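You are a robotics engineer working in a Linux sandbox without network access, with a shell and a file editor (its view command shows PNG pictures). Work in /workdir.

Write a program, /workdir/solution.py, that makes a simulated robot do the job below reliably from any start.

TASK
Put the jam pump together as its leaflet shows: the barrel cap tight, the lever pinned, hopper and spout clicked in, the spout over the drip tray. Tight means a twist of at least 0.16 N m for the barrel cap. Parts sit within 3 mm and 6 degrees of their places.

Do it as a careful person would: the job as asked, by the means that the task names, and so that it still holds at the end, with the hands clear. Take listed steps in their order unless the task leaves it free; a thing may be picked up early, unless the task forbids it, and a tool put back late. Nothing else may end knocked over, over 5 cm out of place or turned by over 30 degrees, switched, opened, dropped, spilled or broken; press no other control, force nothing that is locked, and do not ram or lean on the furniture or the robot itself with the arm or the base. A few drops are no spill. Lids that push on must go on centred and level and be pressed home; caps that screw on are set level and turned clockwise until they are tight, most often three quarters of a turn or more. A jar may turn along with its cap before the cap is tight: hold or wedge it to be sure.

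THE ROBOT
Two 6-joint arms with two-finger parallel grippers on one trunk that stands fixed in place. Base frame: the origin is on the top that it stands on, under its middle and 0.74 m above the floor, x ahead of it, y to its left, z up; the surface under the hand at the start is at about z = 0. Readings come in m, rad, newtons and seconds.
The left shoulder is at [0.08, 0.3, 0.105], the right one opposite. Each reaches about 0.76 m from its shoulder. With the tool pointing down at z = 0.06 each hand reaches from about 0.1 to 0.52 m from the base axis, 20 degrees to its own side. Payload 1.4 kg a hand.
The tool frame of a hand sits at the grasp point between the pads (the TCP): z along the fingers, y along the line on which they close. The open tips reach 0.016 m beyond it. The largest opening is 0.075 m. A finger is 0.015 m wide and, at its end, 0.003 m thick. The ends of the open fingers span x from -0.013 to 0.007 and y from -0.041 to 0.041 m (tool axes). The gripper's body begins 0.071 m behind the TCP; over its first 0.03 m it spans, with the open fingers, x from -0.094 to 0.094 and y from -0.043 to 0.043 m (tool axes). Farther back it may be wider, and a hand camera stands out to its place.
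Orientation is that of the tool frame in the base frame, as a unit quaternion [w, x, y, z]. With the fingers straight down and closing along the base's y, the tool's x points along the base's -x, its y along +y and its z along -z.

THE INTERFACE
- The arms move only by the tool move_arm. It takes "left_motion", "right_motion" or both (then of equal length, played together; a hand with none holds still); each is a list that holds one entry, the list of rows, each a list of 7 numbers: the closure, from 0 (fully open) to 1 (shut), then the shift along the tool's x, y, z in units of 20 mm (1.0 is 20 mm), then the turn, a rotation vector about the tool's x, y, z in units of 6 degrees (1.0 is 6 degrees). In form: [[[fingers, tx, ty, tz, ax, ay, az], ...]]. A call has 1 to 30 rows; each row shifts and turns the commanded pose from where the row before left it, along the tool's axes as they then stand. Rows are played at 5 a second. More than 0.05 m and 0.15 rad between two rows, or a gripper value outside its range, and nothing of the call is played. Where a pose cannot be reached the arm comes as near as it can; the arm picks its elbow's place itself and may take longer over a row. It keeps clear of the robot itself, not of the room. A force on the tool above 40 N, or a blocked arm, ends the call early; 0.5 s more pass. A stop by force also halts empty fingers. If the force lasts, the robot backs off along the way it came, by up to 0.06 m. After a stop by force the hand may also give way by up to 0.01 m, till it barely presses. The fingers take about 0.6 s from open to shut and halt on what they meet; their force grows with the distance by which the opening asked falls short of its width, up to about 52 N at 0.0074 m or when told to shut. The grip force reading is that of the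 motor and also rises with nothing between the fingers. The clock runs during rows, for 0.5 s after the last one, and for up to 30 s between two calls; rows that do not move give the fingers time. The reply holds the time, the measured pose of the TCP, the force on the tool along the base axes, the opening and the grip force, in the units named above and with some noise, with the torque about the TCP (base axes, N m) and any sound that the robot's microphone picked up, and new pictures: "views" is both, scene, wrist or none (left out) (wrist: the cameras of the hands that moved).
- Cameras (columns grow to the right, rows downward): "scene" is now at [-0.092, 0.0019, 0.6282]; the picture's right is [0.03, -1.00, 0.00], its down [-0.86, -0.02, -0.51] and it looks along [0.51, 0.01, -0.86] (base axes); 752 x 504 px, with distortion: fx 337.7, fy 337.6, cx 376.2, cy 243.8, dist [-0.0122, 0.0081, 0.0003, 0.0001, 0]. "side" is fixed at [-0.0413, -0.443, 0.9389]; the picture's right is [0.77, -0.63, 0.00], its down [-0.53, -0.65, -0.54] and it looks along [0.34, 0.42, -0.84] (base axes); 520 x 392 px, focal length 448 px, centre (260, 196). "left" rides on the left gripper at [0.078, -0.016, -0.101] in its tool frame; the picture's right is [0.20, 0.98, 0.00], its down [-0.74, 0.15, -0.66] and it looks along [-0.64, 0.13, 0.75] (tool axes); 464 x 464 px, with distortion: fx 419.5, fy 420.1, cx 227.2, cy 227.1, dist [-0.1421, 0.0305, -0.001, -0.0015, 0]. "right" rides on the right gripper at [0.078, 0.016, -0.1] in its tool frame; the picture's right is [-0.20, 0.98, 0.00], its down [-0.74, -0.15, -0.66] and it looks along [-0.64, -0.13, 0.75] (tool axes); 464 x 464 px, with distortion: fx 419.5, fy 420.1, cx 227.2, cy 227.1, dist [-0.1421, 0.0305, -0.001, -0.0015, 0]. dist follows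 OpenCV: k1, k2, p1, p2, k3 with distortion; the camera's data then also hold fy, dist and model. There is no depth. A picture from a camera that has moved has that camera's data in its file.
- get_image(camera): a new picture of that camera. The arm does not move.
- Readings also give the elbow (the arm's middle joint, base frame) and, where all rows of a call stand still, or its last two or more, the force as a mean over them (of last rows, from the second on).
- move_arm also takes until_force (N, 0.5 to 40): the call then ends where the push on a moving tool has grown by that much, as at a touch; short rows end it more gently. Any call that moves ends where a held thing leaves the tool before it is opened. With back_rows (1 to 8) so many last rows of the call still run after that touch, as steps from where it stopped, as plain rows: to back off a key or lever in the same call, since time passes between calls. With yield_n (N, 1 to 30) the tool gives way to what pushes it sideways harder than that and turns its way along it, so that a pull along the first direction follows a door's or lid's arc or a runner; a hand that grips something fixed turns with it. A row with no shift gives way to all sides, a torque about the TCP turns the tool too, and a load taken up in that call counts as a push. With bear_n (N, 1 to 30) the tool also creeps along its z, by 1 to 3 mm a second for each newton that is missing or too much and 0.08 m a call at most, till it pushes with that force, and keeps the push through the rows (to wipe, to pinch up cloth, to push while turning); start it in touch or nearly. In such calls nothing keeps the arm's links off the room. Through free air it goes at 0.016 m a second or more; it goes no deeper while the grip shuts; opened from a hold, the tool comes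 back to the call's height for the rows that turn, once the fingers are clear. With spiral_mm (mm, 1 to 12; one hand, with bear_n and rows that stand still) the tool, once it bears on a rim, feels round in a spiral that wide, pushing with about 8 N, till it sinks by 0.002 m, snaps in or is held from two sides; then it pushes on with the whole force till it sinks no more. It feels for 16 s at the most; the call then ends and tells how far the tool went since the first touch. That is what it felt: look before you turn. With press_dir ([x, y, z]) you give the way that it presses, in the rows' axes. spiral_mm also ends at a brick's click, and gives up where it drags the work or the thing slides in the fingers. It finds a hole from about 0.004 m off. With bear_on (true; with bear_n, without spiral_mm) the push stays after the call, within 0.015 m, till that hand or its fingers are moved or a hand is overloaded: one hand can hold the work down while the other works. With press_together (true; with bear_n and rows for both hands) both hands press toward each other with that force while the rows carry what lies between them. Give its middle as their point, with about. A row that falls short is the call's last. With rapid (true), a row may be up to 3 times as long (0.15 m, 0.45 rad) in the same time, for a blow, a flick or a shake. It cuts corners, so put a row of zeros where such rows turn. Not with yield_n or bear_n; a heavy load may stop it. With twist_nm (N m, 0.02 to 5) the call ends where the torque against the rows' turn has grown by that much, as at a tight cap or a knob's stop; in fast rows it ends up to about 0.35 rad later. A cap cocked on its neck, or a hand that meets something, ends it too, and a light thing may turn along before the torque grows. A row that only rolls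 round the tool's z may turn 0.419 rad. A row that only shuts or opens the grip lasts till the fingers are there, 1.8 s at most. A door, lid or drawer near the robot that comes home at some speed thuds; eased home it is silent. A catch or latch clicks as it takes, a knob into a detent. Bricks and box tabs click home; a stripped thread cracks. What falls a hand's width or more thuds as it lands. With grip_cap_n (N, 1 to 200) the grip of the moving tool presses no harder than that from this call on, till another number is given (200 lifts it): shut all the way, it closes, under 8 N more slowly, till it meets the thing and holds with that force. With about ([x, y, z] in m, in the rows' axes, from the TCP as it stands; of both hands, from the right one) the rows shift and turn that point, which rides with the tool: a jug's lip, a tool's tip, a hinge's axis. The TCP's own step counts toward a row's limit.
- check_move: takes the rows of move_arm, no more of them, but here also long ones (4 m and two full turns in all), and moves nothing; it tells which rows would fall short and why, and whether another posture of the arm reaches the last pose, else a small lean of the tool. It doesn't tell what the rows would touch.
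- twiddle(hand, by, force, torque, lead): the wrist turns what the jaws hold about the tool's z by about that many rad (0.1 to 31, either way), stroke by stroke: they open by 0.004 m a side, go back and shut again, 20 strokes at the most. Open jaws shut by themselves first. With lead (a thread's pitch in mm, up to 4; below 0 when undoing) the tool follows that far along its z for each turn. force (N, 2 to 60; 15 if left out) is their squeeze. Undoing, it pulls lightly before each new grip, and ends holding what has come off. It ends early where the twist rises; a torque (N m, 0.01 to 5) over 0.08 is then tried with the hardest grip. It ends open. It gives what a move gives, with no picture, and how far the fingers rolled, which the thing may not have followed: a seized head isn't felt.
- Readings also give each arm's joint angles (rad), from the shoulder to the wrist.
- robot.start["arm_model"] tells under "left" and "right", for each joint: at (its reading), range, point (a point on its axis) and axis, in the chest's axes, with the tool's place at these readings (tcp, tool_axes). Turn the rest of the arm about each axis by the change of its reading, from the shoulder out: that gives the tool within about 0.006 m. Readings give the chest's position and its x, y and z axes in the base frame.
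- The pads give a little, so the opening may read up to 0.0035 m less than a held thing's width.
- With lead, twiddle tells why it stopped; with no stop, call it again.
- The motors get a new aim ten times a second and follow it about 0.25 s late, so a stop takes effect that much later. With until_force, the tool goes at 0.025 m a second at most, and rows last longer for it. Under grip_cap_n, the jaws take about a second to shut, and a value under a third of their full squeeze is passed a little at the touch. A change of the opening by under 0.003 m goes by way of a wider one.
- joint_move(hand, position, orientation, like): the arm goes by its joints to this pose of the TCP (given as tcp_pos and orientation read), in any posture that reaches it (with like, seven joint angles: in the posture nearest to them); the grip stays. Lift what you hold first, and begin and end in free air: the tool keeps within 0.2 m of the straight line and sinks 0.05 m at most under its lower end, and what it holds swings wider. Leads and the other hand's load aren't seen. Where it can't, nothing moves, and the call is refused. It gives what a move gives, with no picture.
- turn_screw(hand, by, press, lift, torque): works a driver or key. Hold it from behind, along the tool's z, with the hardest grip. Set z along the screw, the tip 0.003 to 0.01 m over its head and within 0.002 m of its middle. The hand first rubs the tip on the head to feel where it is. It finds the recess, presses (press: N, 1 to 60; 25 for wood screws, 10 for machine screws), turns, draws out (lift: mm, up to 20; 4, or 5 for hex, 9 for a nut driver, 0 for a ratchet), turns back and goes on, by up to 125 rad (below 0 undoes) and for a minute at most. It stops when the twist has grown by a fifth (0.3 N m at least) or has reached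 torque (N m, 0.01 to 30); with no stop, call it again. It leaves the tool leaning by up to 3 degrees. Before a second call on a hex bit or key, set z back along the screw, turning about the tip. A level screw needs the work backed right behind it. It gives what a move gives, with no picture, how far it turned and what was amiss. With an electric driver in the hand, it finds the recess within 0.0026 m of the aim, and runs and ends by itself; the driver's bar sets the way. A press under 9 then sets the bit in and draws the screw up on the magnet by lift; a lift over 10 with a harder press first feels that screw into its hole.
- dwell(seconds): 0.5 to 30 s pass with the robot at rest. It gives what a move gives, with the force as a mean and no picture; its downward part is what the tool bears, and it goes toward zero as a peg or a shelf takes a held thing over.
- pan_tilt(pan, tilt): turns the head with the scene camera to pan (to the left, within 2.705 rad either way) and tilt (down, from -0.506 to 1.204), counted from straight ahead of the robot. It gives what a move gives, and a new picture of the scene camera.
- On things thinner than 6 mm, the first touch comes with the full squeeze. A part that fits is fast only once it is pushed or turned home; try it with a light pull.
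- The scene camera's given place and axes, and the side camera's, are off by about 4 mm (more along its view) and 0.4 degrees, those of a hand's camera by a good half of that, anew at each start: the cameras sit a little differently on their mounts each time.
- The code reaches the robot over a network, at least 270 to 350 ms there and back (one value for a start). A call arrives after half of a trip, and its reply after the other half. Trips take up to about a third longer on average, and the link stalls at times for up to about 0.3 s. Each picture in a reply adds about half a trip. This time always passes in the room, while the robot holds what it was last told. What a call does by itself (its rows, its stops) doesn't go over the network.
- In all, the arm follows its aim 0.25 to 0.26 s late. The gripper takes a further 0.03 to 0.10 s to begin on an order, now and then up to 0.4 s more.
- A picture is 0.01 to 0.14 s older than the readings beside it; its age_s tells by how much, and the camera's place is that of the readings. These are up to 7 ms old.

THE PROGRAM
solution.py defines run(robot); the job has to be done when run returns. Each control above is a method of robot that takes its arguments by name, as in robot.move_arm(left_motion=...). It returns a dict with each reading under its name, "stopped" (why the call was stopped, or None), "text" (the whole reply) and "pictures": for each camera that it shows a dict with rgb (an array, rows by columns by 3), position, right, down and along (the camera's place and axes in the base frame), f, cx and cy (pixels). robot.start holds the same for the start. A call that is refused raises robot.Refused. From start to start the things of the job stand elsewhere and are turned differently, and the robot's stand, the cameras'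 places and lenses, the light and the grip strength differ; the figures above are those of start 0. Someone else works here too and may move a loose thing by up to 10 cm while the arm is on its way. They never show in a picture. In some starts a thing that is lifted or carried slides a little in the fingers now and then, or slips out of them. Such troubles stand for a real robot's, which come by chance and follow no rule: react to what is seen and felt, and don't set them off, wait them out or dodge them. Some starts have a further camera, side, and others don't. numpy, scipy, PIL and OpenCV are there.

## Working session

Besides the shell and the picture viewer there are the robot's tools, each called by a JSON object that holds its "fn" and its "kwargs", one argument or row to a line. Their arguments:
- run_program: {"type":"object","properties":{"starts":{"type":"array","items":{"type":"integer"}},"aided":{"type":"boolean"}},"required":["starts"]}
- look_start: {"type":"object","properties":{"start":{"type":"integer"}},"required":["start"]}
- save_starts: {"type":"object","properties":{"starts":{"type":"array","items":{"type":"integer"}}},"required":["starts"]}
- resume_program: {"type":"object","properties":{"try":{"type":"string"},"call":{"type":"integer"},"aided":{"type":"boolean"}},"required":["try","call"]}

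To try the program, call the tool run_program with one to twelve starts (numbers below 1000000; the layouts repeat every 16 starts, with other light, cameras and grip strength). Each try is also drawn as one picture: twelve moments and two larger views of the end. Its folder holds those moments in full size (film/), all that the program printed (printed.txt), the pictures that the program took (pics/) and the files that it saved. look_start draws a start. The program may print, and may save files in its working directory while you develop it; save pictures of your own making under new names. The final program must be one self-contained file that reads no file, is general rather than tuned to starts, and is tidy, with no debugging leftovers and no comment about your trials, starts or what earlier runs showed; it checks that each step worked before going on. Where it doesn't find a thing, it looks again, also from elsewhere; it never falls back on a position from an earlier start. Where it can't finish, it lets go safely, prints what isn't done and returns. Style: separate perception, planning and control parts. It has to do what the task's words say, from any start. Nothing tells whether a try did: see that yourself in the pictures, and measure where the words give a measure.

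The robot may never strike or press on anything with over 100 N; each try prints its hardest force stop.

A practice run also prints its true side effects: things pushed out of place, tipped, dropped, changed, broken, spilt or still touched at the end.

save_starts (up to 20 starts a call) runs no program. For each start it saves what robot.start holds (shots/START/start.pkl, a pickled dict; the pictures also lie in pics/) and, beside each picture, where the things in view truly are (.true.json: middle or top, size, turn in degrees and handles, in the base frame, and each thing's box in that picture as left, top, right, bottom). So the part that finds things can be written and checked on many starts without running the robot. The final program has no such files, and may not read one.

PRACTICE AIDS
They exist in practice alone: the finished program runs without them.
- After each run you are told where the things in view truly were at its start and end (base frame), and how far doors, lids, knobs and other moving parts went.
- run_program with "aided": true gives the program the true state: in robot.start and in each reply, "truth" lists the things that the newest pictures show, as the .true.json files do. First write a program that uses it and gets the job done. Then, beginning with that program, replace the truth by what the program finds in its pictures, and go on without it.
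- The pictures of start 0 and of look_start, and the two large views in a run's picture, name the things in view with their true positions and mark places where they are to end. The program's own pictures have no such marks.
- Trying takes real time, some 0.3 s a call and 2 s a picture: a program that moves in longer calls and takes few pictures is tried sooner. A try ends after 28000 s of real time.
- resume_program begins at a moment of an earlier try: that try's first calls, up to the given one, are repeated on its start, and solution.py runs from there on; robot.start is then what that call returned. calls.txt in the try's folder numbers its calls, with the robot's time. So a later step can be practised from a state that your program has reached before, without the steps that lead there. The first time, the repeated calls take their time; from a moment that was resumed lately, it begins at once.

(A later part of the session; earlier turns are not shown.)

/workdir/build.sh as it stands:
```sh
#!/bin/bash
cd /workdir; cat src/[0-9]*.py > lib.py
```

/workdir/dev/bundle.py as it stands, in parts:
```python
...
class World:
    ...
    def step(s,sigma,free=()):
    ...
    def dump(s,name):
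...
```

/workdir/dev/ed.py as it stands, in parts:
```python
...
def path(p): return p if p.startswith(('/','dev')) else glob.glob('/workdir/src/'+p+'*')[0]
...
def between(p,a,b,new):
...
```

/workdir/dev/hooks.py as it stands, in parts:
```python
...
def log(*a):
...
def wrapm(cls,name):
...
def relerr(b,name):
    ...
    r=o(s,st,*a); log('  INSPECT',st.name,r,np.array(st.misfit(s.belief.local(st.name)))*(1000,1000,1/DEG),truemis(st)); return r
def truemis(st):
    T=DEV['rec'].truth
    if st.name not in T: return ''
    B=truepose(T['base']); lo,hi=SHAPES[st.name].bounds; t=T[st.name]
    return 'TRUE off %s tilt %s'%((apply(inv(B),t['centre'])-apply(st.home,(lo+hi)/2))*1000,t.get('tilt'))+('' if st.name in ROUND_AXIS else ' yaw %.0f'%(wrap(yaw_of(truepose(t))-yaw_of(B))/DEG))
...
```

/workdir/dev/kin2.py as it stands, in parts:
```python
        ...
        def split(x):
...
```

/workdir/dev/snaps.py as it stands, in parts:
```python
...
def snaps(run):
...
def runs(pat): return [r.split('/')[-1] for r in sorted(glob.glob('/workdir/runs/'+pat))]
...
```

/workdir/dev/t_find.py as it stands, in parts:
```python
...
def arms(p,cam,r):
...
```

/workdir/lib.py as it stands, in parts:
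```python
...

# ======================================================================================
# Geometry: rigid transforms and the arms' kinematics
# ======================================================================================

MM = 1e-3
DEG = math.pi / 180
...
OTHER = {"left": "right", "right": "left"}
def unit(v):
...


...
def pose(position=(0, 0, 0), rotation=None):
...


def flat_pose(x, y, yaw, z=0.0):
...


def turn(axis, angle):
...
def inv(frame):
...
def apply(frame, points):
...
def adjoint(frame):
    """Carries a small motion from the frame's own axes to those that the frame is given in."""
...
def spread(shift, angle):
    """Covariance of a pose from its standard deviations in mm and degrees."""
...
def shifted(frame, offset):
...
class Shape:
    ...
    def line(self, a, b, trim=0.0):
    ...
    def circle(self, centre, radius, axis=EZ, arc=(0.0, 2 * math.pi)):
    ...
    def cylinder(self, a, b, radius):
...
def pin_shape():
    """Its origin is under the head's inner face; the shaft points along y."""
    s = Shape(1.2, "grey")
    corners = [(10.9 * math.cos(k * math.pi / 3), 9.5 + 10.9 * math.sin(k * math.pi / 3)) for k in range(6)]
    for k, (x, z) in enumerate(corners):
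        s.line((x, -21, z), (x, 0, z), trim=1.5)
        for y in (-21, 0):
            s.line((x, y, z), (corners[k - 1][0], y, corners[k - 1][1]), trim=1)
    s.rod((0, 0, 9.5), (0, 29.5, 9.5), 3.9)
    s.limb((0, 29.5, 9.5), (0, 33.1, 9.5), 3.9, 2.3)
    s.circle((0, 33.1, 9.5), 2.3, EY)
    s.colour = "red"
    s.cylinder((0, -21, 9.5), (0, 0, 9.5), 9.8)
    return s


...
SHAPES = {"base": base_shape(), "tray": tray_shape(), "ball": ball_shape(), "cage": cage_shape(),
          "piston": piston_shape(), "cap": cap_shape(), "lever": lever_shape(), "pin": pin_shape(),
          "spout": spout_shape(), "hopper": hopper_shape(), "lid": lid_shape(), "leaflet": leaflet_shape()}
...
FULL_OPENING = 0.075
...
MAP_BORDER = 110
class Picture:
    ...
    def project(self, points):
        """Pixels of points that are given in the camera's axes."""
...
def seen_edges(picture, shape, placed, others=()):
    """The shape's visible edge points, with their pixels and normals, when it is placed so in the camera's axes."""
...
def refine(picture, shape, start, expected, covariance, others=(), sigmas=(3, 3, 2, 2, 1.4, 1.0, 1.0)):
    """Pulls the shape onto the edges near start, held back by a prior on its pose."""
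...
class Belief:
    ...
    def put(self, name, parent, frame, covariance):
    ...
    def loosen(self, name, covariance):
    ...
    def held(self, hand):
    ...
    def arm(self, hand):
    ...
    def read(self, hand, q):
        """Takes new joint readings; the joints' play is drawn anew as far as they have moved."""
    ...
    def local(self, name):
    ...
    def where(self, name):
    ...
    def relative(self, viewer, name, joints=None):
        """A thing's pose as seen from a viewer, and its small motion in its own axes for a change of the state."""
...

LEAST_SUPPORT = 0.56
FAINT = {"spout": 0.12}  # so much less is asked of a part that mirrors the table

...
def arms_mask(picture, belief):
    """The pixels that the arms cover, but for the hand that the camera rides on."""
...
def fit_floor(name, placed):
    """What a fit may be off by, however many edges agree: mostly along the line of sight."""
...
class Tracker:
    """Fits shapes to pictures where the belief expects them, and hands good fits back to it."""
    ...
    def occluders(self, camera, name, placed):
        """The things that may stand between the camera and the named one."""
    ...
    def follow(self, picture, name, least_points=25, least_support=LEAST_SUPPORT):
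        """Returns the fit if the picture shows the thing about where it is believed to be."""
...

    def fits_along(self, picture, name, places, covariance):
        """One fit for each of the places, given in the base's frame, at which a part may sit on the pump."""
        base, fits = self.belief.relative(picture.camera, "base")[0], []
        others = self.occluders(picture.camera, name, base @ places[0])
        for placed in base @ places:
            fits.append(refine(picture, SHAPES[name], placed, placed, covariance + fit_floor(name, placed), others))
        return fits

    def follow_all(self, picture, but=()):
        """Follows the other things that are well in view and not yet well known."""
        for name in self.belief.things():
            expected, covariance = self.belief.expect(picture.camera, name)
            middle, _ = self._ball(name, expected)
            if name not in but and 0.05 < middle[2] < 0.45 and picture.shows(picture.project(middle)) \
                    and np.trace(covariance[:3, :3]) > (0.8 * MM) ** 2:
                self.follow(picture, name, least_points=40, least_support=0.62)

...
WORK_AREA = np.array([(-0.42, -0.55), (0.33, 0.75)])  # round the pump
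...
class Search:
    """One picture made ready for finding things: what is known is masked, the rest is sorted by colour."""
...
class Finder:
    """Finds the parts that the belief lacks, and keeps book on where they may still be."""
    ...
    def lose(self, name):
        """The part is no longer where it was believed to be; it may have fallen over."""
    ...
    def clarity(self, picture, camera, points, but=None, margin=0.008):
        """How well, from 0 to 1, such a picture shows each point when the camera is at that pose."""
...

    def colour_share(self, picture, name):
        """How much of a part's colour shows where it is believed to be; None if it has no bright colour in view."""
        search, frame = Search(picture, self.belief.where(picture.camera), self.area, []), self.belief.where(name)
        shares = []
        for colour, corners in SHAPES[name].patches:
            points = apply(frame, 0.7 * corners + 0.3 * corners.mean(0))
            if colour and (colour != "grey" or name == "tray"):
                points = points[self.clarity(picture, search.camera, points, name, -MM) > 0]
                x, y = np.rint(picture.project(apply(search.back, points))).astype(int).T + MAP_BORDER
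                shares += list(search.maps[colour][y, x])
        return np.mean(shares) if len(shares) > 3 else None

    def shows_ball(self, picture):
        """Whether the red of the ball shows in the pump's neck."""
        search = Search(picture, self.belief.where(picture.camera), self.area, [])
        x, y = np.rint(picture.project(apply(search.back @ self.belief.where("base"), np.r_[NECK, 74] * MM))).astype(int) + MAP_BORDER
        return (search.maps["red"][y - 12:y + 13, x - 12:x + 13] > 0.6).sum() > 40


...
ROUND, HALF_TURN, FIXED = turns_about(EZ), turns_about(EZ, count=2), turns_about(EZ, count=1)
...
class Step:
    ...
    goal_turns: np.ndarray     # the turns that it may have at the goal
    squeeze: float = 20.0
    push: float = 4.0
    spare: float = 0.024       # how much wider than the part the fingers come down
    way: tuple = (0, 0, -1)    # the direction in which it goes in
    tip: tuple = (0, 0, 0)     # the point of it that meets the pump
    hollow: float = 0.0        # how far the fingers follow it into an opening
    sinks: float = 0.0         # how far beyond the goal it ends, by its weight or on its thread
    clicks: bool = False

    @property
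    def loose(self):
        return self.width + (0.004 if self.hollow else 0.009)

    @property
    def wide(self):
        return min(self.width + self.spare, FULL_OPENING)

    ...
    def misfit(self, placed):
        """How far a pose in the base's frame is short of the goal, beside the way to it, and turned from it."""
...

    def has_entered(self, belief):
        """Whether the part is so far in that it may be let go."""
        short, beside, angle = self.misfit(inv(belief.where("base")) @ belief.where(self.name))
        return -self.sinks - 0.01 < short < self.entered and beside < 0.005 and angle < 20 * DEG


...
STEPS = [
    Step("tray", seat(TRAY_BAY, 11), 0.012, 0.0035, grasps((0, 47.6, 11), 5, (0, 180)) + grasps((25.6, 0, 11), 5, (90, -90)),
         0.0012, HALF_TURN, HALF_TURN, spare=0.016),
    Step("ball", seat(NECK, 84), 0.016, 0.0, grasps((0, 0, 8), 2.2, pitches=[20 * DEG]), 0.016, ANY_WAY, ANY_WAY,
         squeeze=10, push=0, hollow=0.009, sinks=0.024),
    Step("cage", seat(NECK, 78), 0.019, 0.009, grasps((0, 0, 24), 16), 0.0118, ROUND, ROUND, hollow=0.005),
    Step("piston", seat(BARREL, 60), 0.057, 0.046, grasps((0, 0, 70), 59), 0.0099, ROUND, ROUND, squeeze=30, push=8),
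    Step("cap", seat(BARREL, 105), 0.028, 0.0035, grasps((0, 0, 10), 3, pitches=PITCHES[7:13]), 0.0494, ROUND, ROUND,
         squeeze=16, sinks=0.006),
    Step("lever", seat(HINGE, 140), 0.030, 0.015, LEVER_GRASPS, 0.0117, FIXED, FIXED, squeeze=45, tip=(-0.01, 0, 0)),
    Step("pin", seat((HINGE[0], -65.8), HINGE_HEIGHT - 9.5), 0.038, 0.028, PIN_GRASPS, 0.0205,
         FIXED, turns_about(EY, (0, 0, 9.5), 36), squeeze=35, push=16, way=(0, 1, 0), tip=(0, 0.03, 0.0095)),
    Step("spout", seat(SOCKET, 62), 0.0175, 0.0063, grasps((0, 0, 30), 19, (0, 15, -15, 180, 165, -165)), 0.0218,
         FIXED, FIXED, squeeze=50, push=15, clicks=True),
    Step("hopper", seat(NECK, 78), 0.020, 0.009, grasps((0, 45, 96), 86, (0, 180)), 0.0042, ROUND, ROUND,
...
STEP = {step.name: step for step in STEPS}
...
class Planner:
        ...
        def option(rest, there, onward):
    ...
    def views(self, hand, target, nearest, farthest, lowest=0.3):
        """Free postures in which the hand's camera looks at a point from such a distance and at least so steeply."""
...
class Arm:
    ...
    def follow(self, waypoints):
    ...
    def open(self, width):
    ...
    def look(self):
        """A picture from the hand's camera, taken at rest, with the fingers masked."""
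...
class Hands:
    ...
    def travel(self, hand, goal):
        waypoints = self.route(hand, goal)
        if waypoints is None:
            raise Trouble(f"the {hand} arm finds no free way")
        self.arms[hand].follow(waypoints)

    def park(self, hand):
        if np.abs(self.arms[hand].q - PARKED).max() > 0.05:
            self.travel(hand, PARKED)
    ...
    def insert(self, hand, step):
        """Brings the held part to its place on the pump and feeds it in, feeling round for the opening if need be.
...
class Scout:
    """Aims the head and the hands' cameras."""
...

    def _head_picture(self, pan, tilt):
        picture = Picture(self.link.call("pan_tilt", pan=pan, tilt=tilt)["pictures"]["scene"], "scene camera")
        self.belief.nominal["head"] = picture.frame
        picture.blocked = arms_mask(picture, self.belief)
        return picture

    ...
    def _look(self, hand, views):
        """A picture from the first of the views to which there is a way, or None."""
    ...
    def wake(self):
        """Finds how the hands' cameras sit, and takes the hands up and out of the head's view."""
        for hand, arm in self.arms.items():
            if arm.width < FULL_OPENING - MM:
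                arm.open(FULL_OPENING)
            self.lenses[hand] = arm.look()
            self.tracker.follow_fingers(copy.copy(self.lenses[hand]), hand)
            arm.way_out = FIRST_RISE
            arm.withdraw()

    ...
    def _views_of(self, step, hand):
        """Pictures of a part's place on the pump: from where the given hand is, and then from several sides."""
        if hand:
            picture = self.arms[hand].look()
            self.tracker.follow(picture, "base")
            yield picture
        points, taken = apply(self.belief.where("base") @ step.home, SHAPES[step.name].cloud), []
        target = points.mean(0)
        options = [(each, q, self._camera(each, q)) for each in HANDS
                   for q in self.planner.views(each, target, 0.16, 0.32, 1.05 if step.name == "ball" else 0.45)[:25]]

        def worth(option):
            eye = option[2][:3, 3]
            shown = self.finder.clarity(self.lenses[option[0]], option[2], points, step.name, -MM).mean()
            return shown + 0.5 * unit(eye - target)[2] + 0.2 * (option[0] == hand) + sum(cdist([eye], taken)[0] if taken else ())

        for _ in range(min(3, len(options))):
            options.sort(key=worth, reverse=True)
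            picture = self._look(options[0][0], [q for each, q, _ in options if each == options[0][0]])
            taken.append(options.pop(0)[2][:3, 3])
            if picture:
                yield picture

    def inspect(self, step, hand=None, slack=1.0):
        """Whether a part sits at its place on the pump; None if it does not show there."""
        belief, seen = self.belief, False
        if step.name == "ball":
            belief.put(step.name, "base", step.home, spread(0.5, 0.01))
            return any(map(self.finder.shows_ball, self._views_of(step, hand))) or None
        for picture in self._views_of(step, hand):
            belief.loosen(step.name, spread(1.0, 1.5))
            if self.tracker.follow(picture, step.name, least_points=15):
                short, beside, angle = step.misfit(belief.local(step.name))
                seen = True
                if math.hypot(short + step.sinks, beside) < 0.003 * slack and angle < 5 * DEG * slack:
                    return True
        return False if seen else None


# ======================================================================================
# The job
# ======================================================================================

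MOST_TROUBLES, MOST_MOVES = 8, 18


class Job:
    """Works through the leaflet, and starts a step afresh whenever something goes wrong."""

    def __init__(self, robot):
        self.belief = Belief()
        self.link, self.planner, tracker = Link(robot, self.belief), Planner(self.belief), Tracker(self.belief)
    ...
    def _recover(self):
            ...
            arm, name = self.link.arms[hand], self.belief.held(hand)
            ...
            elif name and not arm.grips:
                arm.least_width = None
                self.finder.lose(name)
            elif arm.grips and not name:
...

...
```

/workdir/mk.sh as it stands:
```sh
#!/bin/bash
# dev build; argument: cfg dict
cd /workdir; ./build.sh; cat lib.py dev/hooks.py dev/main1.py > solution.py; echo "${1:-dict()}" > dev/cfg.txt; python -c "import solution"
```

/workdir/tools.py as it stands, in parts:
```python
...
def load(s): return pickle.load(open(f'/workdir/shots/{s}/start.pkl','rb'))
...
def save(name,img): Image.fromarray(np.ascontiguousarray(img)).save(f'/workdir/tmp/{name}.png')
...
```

```bash
cd /workdir; cat > tmp/e.py <<'EOF'
from dev.ed import *
between('36_','    def colour_share(self, picture, name):','    def shows_ball','''    def lacks_colour(self, picture, name, frame):
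        """Whether a brightly coloured part should show at a pose, and its colour does not."""
        search, shares = Search(picture, self.belief.where(picture.camera), self.area, []), []
        for colour, corners in SHAPES[name].patches:
            points = apply(frame, np.concatenate([corners + share * (corners.mean(0) - corners) for share in (0.1, 0.4)]))
            if colour in ("red", "blue", "gold"):
                points = points[self.clarity(picture, search.camera, points, name, -MM) > 0]
                x, y = np.rint(picture.project(apply(search.back, points))).astype(int).T + MAP_BORDER
                shares += list(search.maps[colour][y, x])
        return len(shares) > 8 and np.mean(shares) < 0.3

''')
between('34_','    def fits_along(','    def follow_all','''    def fits_on_pump(self, picture, name, places, covariance):
        """Fits a part near each of the places; gives the support, less for few edges, and the pose in the base's frame."""
        base, out = self.belief.relative(picture.camera, "base")[0], []
        others = self.occluders(picture.camera, name, base @ places[0])
        for placed in base @ places:
            fit = refine(picture, SHAPES[name], placed, placed, covariance + fit_floor(name, placed), others)
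            support = fit.support + FAINT.get(name, 0)
            out.append((support + (CHANCE_SUPPORT - support) * 12 / (fit.count + 12), inv(base) @ fit.placed))
        return sorted(out, key=lambda row: -row[0])

''')
sub('34_','LEAST_SUPPORT = 0.56\n','LEAST_SUPPORT, CHANCE_SUPPORT = 0.56, 0.42\n')
sub('42_','''    clicks: bool = False
''','''    play: float = 0.0          # how far it may end turned about that direction, in degrees
    clicks: bool = False
''')
sub('42_','''    def has_entered(self, belief):''','''    def is_home(self, placed, slack):
        short, beside, angle = self.misfit(placed)
        middle = np.mean(SHAPES[self.name].bounds, 0)
        swung = abs(apply(inv(self.goal) @ placed, middle)[1]) if self.name == "lever" else 0.0
        return max(math.hypot(short + self.sinks, beside) / 0.003, swung / 0.002, angle / (5 * DEG)) < slack

    def seatings(self):
        """Poses at home and on the way there that the part may have been left in, and the covariance round each."""
        way, tip = np.array(self.way, float), pose(self.tip)
        spins = [tip @ turn(way, angle * DEG) @ inv(tip) for angle in {-self.play, 0, self.play}]
        places = [shifted(self.home @ spin, -short * MM * way) for short in range(0, 19, 3) for spin in spins]
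        covariance = spread(0.7 + np.abs(way), 1.2 + 0.5 * self.play * np.abs(way))
        return np.array(places), adjoint(tip) @ covariance @ adjoint(tip).T

    def has_entered(self, belief):''')
sub('42_','FIXED, FIXED, squeeze=45, tip=(-0.01, 0, 0)),','FIXED, FIXED, squeeze=45,\n         tip=(-0.01, 0, 0), play=3),')
sub('42_','tip=(0, 0.03, 0.0095)),','tip=(0, 0.03, 0.0095), play=20),')
sub('42_','squeeze=50, push=15, clicks=True),','squeeze=50, push=15, play=8, clicks=True),')
between('60_','        def worth(option):','''

# ======================================================================================
# The job''','''        def worth(option):
            eye = option[2][:3, 3]
            shown = self.finder.clarity(self.lenses[option[0]], option[2], points, step.name, -MM).mean()
            slant = self._slant(step, eye)
            return shown + (0.5 * slant if step.name == "ball" else -3 * max(0.0, slant - 0.72)) \\
                - 2 * np.linalg.norm(eye - target) + 0.2 * (option[0] == hand) + sum(cdist([eye], taken)[0] if taken else ())

        for _ in range(min(3, len(options))):
            options.sort(key=worth, reverse=True)
            picture = self._look(options[0][0], [q for each, q, _ in options if each == options[0][0]])
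            taken.append(options.pop(0)[2][:3, 3])
            if picture:
                yield picture

    def _slant(self, step, eye):
        """How nearly, from 0 to 1, an eye looks along the way on which a part goes in."""
        middle = np.mean(SHAPES[step.name].bounds, 0)
        return abs(unit(apply(inv(self.belief.where("base") @ step.home), eye) - middle) @ step.way)

    def _seating(self, picture, step, slack):
        """By how much a picture speaks for a part's being home rather than short of it; None if it shows neither."""
        fits = self.tracker.fits_on_pump(picture, step.name, *step.seatings())
        support, placed = fits[0]
        if support < LEAST_SUPPORT or self.finder.lacks_colour(picture, step.name, self.belief.where("base") @ placed):
            return None
        self.belief.put(step.name, "base", placed, spread(1.2, 1.5))
        if self._slant(step, self.belief.where(picture.camera)[:3, 3]) > 0.9:
            return 0.0
        best = {True: CHANCE_SUPPORT, False: CHANCE_SUPPORT}
        for support, placed in fits:
            if step.misfit(placed)[0] + step.sinks > -0.002:
                best[step.is_home(placed, slack)] = max(best[step.is_home(placed, slack)], support)
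        return best[True] - best[False]

    def inspect(self, step, hand=None, slack=1.0):
        """Whether a part sits at its place on the pump; None if it does not show there."""
        belief, margins, is_askew = self.belief, [], False
        if step.name == "ball":
            belief.put(step.name, "base", step.home, spread(0.5, 0.01))
            return any(map(self.finder.shows_ball, self._views_of(step, hand))) or None
        for picture in self._views_of(step, hand):
            margin = self._seating(picture, step, slack)
            if margin is not None:
                margins.append(margin)
                if not -0.15 < sum(margins) < 0.05:
                    break
            elif not margins:
                belief.loosen(step.name, spread(3.0, 4.0))
                is_askew |= bool(self.tracker.follow(picture, step.name, least_points=40, least_support=0.7))
        return sum(margins) > -0.04 if margins else False if is_askew else None
''')
sub('60_','''self.planner.views(each, target, 0.16, 0.32, 1.05 if step.name == "ball" else 0.45)[:25]]''','''self.planner.views(each, target, 0.15, 0.3, 1.05 if step.name == "ball" else 0.45)[:40]]''')
sub('60_','''        self.arms[hand].follow(waypoints)
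        picture = self.arms[hand].look()
''','''        self.arms[hand].follow(waypoints)
        self._open(hand)
        picture = self.arms[hand].look()
''')
sub('60_','''    def _head_picture(self, pan, tilt):''','''    def _open(self, hand):
        """Takes empty fingers out of their camera's view."""
        if self.arms[hand].width < FULL_OPENING - MM and not self.belief.held(hand):
            self.arms[hand].open(FULL_OPENING)

    def _head_picture(self, pan, tilt):''')
sub('60_','''            if arm.width < FULL_OPENING - MM:
                arm.open(FULL_OPENING)
            self.lenses''','''            self._open(hand)
            self.lenses''')
sub('60_','''                arm.least_width = None
                self.finder.lose(name)''','''                arm.open(arm.width + 0.006)
                self.finder.lose(name)''')
sub('dev/hooks.py',"def truemis(st):","""@wrapm(Scout,'_seating')
def _(o,s,p,st,sl):
    r=o(s,p,st,sl); log('   seating',st.name,r is not None and '%.2f'%r,'slant %.2f'%s._slant(st,s.belief.where(p.camera)[:3,3]),np.array(st.misfit(s.belief.local(st.name)))*(1000,1000,1/DEG),relerr(s.belief,st.name)); return r
def truemis(st):""")
EOF
python tmp/e.py && ./build.sh && cat > dev/t_seat.py <<'EOF'
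from dev.snaps import *
out=[]; order=[s.name for s in STEPS]
for run in runs(sys.argv[2])[int(sys.argv[1])::2]:
    for n,h,stack,b0,pic,T in snaps(run):
        if 'base' not in b0.parents or b0.held(h) or b0.held(OTHER[h]) or 'inspect' not in stack: continue
        p=pic(); p.blocked|=arms_mask(p,b0)
        if not Tracker(b0).follow(p,'base',least_points=80): continue
        B=flat_pose(*T['base']['centre'][:2],T['base']['yaw']*DEG+np.pi/2)
        offs={s.name:(apply(inv(B),T[s.name]['centre'])-middle(s.name,s.home))*1000 for s in STEPS if s.name in T}
        top=max([k for k,s in enumerate(order) if s in offs and np.linalg.norm(offs[s])<25],default=-1)
        for k,st in enumerate(STEPS):
            name=st.name
            if name=='ball' or name not in offs or k not in (top,top+1): continue
            b=copy.deepcopy(b0); S=Scout.__new__(Scout); S.belief=b; S.tracker=Tracker(b); S.finder=Finder(b,S.tracker); S.finder.area=b.where('base')[:2,3]+WORK_AREA
            b.put(name,'base',st.home,spread(1,1)); m=S._seating(p,st,1.0); eye=b.where(p.camera)[:3,3]
            out.append((name,run[-2:],n,offs[name],m,S._slant(st,eye),np.linalg.norm(eye-centre_of(b,name)) if 0 else np.linalg.norm(b.relative(p.camera,name)[0][:3,3]),(middle(name,b.local(name))-middle(name,st.home))*1000))
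pickle.dump(out,open('/workdir/tmp/seat_%s.pkl'%sys.argv[1],'wb'))
EOF
(python -m dev.t_seat 0 '019_*' & python -m dev.t_seat 1 '019_*'; wait) 2>&1 | tail; cat > dev/t_seat2.py <<'EOF'
import pickle,numpy as np
np.set_printoptions(linewidth=200,suppress=True,precision=1)
R=[r for k in(0,1) for r in pickle.load(open(f'/workdir/tmp/seat_{k}.pkl','rb'))]; print(len(R))
f=lambda r:'-' if r[4] is None else '%d'%round(r[4]*100) if r[5]<=.9 else '.'
for name in 'tray cage piston cap lever pin spout hopper lid'.split():
    rows=[r for r in R if r[0]==name and r[6]<.32]; d=lambda r:np.linalg.norm(r[3]-(np.array([-1,0,0]) if name=='lever' else 0))
    print(name,'home:',' '.join(f(r) for r in rows if d(r)<2.1),'\n    absent:',' '.join(f(r) for r in rows if d(r)>25))
    for r in rows:
        if 2.1<=d(r)<=25: print('    ',r[1],r[2],r[3],f(r),r[7])
EOF
python dev/t_seat2.py
```

```text
234
tray home: 20 3 40 19 41 47 20 33 
    absent: . . - . - - . - -
     52 93 [-2.7 -0.1  2.7] -12 [-1.   0.1  3.7]
     52 95 [-2.7 -0.1  2.7] . [-0.3  0.2  0.1]
     52 98 [-2.7 -0.1  2.7] . [-1.1 -0.2 -1.6]
cage home: 8 10 -2 5 6 18 11 . -7 -8 9 11 . -9 2 8 . . -27 . 
    absent: - - - - - - - -
piston home: 22 - . 19 . 5 -1 26 15 27 15 9 
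    absent: - - - - - - - - - - - - - - 0 - -
cap home: 33 35 36 28 29 26 32 14 
    absent: - - - - - - - - - - - -
lever home: 21 0 35 4 . 2 6 4 4 1 16 
    absent: - - - - - - - -
     48 404 [-1.9  2.2  0.1] 7 [0.6 1.9 2.6]
     59 717 [-1.4 -2.7  0.1] 2 [-0.5 -1.1  5.4]
     59 719 [-1.4 -2.7  0.1] 2 [-0.1 -1.2  1.4]
     57 485 [-1.7 -3.4  0.1] -40 [ 0.2 -3.2  1.5]
pin home: . 18 14 34 -3 - - - - 0 . 2 - 15 . . 8 . . 
    absent: - - - - - - - - - - - - - - -
     49 524 [-0.1 -4.2 -0. ] . [ 1.  -6.  -0.6]
     53 481 [  1.5 -16.5  -1. ] - [0. 0. 0.]
     53 483 [  1.5 -16.5  -1. ] 11 [ 1.3 -0.1  0.5]
     53 486 [  1.5 -16.5  -1. ] -14 [  1.6 -18.3  -2. ]
spout home: 9 16 17 14 9 20 20 14 . 13 
    absent: - . - - - - - - - - - - - -19 - - - - - -20 -26
     59 833 [ 0.1 -2.7  0.5] -8 [ 0.8 -3.9 -0.9]
     59 836 [ 0.1 -2.7  0.5] . [ 0.6 -3.3 -3.1]
     59 839 [ 0.1 -2.7  0.5] -11 [ 0.3 -3.7 -0.9]
hopper home: 18 21 22 16 18 
    absent: - - - - - - - - - - - - - -
lid home: 39 36 36 
    absent: - - - - -
```

```bash
cd /workdir; cat > tmp/e.py <<'EOF'
from dev.ed import *
sub('42_','''    play: float = 0.0          # how far it may end turned about that direction, in degrees
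''','''    sticks: float = 0.006      # how far short of home it may stay when it is let go
    play: float = 0.0          # how far it may end turned about its way, in degrees
''')
sub('42_','''for short in range(0, 19, 3) for spin in spins]
        covariance = spread(0.7 + np.abs(way), ''','''for short in range(0, round(self.sticks / MM) + 1, 3)
                  for spin in spins]
        covariance = spread(0.6 + bool(self.sticks) * np.abs(way), ''')
sub('42_','ROUND, ROUND, hollow=0.005),','ROUND, ROUND, hollow=0.005, sticks=0),')
sub('42_','squeeze=30, push=8),','squeeze=30, push=8,\n         sticks=0),')
sub('42_','play=3),','sticks=0, play=3),')
sub('42_','play=20),','sticks=0.021, play=20),')
EOF
python tmp/e.py && ./build.sh; cat > tmp/v.py <<'EOF'
from dev.snaps import *
from PIL import Image
tiles=[]
for run,calls in (('019_start53',(483,486)),('019_start48',(456,516)),('019_start62',(674,)),('019_start59',(792,))):
  for n,h,stack,b,pic,T in snaps(run):
    if n not in calls: continue
    p=pic(); tr=Tracker(b); tr.follow(p,'base',least_points=80); st=STEP['pin']; b.put('pin','base',st.home,spread(1,1))
    fits=tr.fits_on_pump(p,'pin',*st.seatings()); base=b.relative(p.camera,'base')[0]
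    print(run,n,[('%.2f'%s,round(st.misfit(f)[0]*1000,1)) for s,f in fits[:7]])
    c=p.project(apply(base@st.home,(0,-.012,.0095))); x0,y0=(c-50).astype(int); k=4
    im=cv2.resize(cv2.getRectSubPix(p.rgb,(100,100),(float(x0+49.5),float(y0+49.5))),None,fx=k,fy=k,interpolation=cv2.INTER_CUBIC)
    _,px,_,_=seen_edges(p,SHAPES['pin'],base@fits[0][1],tr.occluders(p.camera,'pin',base@st.home))
    for u in px: cv2.circle(im,tuple(((u-(x0,y0)+.5)*k).astype(int).tolist()),1,(0,255,0),-1)
    tiles.append(im)
Image.fromarray(np.vstack([np.hstack(tiles[:3]),np.hstack(tiles[3:6])])).save('/workdir/tmp/a.png')
EOF
python -c "import sys; sys.path.insert(0,'/workdir'); exec(open('/workdir/tmp/v.py').read())"
```

```text
019_start53 483 [('0.56', np.float64(0.1)), ('0.51', np.float64(19.1)), ('0.45', np.float64(12.7)), ('0.44', np.float64(19.5)), ('0.44', np.float64(16.0)), ('0.44', np.float64(2.7)), ('0.43', np.float64(-1.2))]
019_start53 486 [('0.68', np.float64(18.3)), ('0.68', np.float64(18.2)), ('0.65', np.float64(19.4)), ('0.64', np.float64(17.7)), ('0.63', np.float64(20.1)), ('0.63', np.float64(16.2)), ('0.62', np.float64(16.8))]
019_start48 456 [('0.66', np.float64(1.3)), ('0.63', np.float64(1.8)), ('0.51', np.float64(2.1)), ('0.48', np.float64(5.8)), ('0.48', np.float64(1.7)), ('0.46', np.float64(1.7)), ('0.45', np.float64(7.0))]
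019_start48 516 [('0.80', np.float64(1.2)), ('0.74', np.float64(1.1)), ('0.62', np.float64(1.7)), ('0.59', np.float64(1.5)), ('0.49', np.float64(1.4)), ('0.48', np.float64(21.6)), ('0.47', np.float64(21.9))]
019_start62 674 [('0.73', np.float64(2.3)), ('0.69', np.float64(2.8)), ('0.53', np.float64(5.1)), ('0.53', np.float64(5.7)), ('0.52', np.float64(3.2)), ('0.51', np.float64(5.9)), ('0.47', np.float64(1.9))]
019_start59 792 [('0.81', np.float64(0.5)), ('0.73', np.float64(1.9)), ('0.71', np.float64(2.0)), ('0.71', np.float64(0.5)), ('0.67', np.float64(1.9)), ('0.62', np.float64(0.5)), ('0.42', np.float64(6.2))]
```

View /workdir/tmp/a.png

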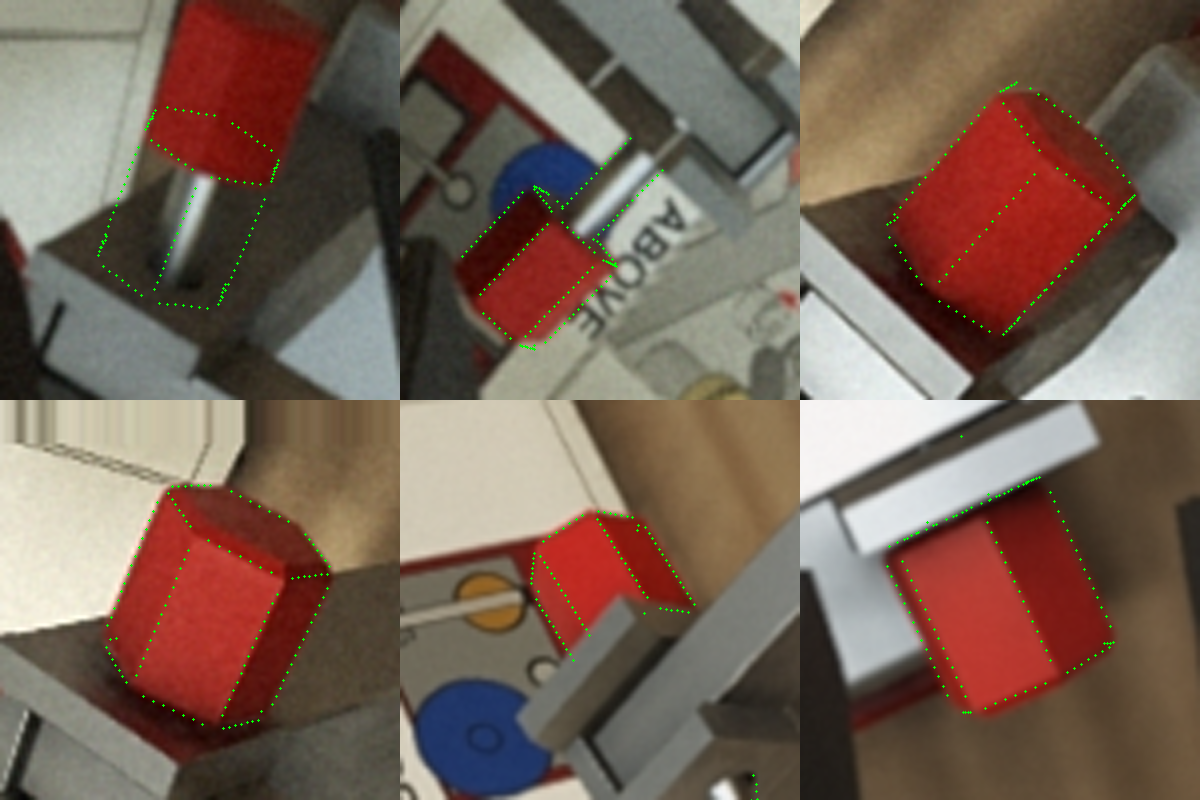

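```bash
cd /workdir; cat > tmp/e.py <<'EOF'
from dev.ed import *
between('36_','    def lacks_colour(','    def shows_ball','''    def colour_shares(self, picture, name, frames):
        """How much of a part's bright colour shows for each pose that it may have; 1 where none is in view."""
        search, shares = Search(picture, self.belief.where(picture.camera), self.area, []), []
        for frame in frames:
            values = []
            for colour, corners in (patch for patch in SHAPES[name].patches if patch[0] in ("red", "blue", "gold")):
                points = apply(frame, np.concatenate([corners + share * (corners.mean(0) - corners) for share in (0.1, 0.4)]))
                points = points[self.clarity(picture, search.camera, points, name, -MM) > 0]
                x, y = np.rint(picture.project(apply(search.back, points))).astype(int).T + MAP_BORDER
                values += list(search.maps[colour][y, x])
            shares.append(np.mean(values) if len(values) > 8 else 1.0)
        return np.array(shares)

''')
between('34_','    def fits_on_pump(','    def follow_all','''    def fits_on_pump(self, picture, name, places, covariance):
        """Fits a part near each of the places; gives the poses in the base's frame, and their support, less for few edges."""
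        base, fits = self.belief.relative(picture.camera, "base")[0], []
        others = self.occluders(picture.camera, name, base @ places[0])
        for placed in base @ places:
            fits.append(refine(picture, SHAPES[name], placed, placed, covariance + fit_floor(name, placed), others))
        supports = [np.average((fit.support + FAINT.get(name, 0), CHANCE_SUPPORT), weights=(fit.count, 12)) for fit in fits]
        return inv(base) @ np.array([fit.placed for fit in fits]), np.array(supports)

''')
between('60_','        fits = self.tracker.fits_on_pump(','    def inspect(','''        poses, scores = self.tracker.fits_on_pump(picture, step.name, *step.seatings())
        scores -= 0.5 * np.maximum(0.7 - self.finder.colour_shares(picture, step.name, self.belief.where("base") @ poses), 0)
        if scores.max() < LEAST_SUPPORT:
            return None
        self.belief.put(step.name, "base", poses[scores.argmax()], spread(1.2, 1.5))
        if self._slant(step, self.belief.where(picture.camera)[:3, 3]) > 0.9:
            return 0.0
        at_home = np.array([step.is_home(placed, slack) for placed in poses])
        too_deep = np.array([step.misfit(placed)[0] + step.sinks < -0.002 for placed in poses])
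        return scores[at_home].max(initial=CHANCE_SUPPORT) - scores[~at_home & ~too_deep].max(initial=CHANCE_SUPPORT)

''')
EOF
python tmp/e.py && ./build.sh; (python -m dev.t_seat 0 '019_*' & python -m dev.t_seat 1 '019_*'; wait) 2>&1 | tail; python dev/t_seat2.py
```

```text
234
tray home: 21 2 40 19 42 47 22 33 
    absent: . . - . - - . - -
     52 93 [-2.7 -0.1  2.7] -13 [-0.9  0.1  3.7]
     52 95 [-2.7 -0.1  2.7] . [-0.3  0.2  0.1]
     52 98 [-2.7 -0.1  2.7] . [-1.1 -0.2 -1.6]
cage home: 32 30 30 27 32 32 34 . 30 26 36 31 . 21 30 33 . . 15 . 
    absent: - - - - - - - -
piston home: 35 - . 19 . 32 29 28 15 33 19 27 
    absent: - - - - - - - - - - - - - - 18 - -
cap home: 39 35 36 28 30 26 33 14 
    absent: - - - - - - - - - - - -
lever home: 31 0 41 39 . 34 45 38 34 44 16 
    absent: - - - - - - - -
     48 404 [-1.9  2.2  0.1] 37 [-0.4  1.7  1.7]
     59 717 [-1.4 -2.7  0.1] 42 [-0.9 -1.2  5.4]
     59 719 [-1.4 -2.7  0.1] 44 [-0.  -1.7  0.1]
     57 485 [-1.7 -3.4  0.1] -37 [-1.3 -3.4  1.1]
pin home: . 17 14 32 -3 - - - - 0 . 2 - 15 . . 7 . . 
    absent: - - - - - - - -25 - - - - -19 - -
     49 524 [-0.1 -4.2 -0. ] . [ 1.  -6.1 -0.6]
     53 481 [  1.5 -16.5  -1. ] - [0. 0. 0.]
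     53 483 [  1.5 -16.5  -1. ] - [0. 0. 0.]
     53 486 [  1.5 -16.5  -1. ] -26 [  1.7 -18.3  -2.1]
spout home: 9 16 17 14 9 20 20 13 . 13 
    absent: -1 - - - - - - - - - - - - -18 - - - - - -19 -17
     59 833 [ 0.1 -2.7  0.5] -8 [ 0.8 -3.9 -0.9]
     59 836 [ 0.1 -2.7  0.5] . [ 0.5 -3.3 -3. ]
     59 839 [ 0.1 -2.7  0.5] -11 [ 0.3 -3.7 -1. ]
hopper home: 19 21 21 16 18 
    absent: - - - - - - - - - - - - - -
lid home: 39 36 36 
    absent: - - - - -
```

```bash
cd /workdir; python - <<'EOF'
import json,glob
for f in sorted(glob.glob('shots/[0-3]/pics/*scene*.true.json'))[:1]:
    d=json.load(open(f)); 
    for t in (d if isinstance(d,list) else d.get('things',d)): print({k:v for k,v in t.items() if k in('name','size','yaw','centre','tilt')})
EOF
```

```text
{'name': 'jam pump base', 'centre': [0.371, 0.003, 0.083], 'size': [0.196, 0.196, 0.165], 'yaw': -85.0, 'tilt': 0}
{'name': 'drip tray', 'centre': [0.195, 0.117, 0.009], 'size': [0.096, 0.052, 0.017], 'yaw': -170.0, 'tilt': 0}
{'name': 'valve ball', 'centre': [0.475, 0.181, 0.008], 'size': [0.016, 0.016, 0.016], 'yaw': -167.0, 'tilt': 0}
{'name': 'valve cage', 'centre': [0.21, 0.344, 0.015], 'size': [0.035, 0.035, 0.03], 'yaw': 125.0, 'tilt': 0}
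{'name': 'pump piston', 'centre': [0.183, 0.005, 0.04], 'size': [0.026, 0.026, 0.08], 'yaw': -113.0, 'tilt': 0}
{'name': 'pump lever', 'centre': [0.462, -0.309, 0.009], 'size': [0.018, 0.163, 0.018], 'yaw': 100.0, 'tilt': 0}
{'name': 'hinge pin', 'centre': [0.274, -0.15, 0.01], 'size': [0.019, 0.022, 0.055], 'yaw': -84.0, 'tilt': 90}
{'name': 'hopper lid', 'centre': [0.386, 0.327, 0.017], 'size': [0.096, 0.096, 0.033], 'yaw': -109.0, 'tilt': 0}
{'name': 'barrel cap', 'centre': [0.253, -0.271, 0.009], 'size': [0.05, 0.05, 0.018], 'yaw': 104.0, 'tilt': 0}
{'name': 'filling spout', 'centre': [0.123, 0.206, 0.021], 'size': [0.022, 0.073, 0.041], 'yaw': -39.0, 'tilt': 0}
{'name': 'jam hopper', 'centre': [0.348, 0.186, 0.052], 'size': [0.094, 0.092, 0.104], 'yaw': -81.0, 'tilt': 0}
{'name': 'sliding lid', 'centre': [0.364, 0.446, 0.014], 'size': [0.066, 0.063, 0.027], 'yaw': -90.0, 'tilt': 0}
{'name': 'sliding lid', 'centre': [0.264, 0.446, 0.014], 'size': [0.066, 0.063, 0.027], 'yaw': -90.0, 'tilt': 0}
{'name': 'sliding lid', 'centre': [0.364, 0.542, 0.014], 'size': [0.066, 0.063, 0.027], 'yaw': -90.0, 'tilt': 0}
{'name': 'sliding lid', 'centre': [0.264, 0.542, 0.014], 'size': [0.066, 0.063, 0.027], 'yaw': -90.0, 'tilt': 0}
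{'name': 'leaflet', 'centre': [0.629, 0.02, 0.133], 'size': [0.42, 0.193, 0.265], 'yaw': -90.0, 'tilt': 0}
```

```bash
cd /workdir; cat > tmp/e.py <<'EOF'
from dev.ed import *
sub('22_','s.line((x, -21, z), (x, 0, z), trim=1.5)','s.line((x, -22, z), (x, 0, z), trim=1.5)')
sub('22_','for y in (-21, 0):','for y in (-21.8, 0):')
sub('22_','s.cylinder((0, -21, 9.5), (0, 0, 9.5), 9.8)','s.cylinder((0, -22, 9.5), (0, 0, 9.5), 9.8)')
EOF
python tmp/e.py && ./mk.sh && rm -rf src_020 && cp -r src src_020
```

```text
(no output)
```

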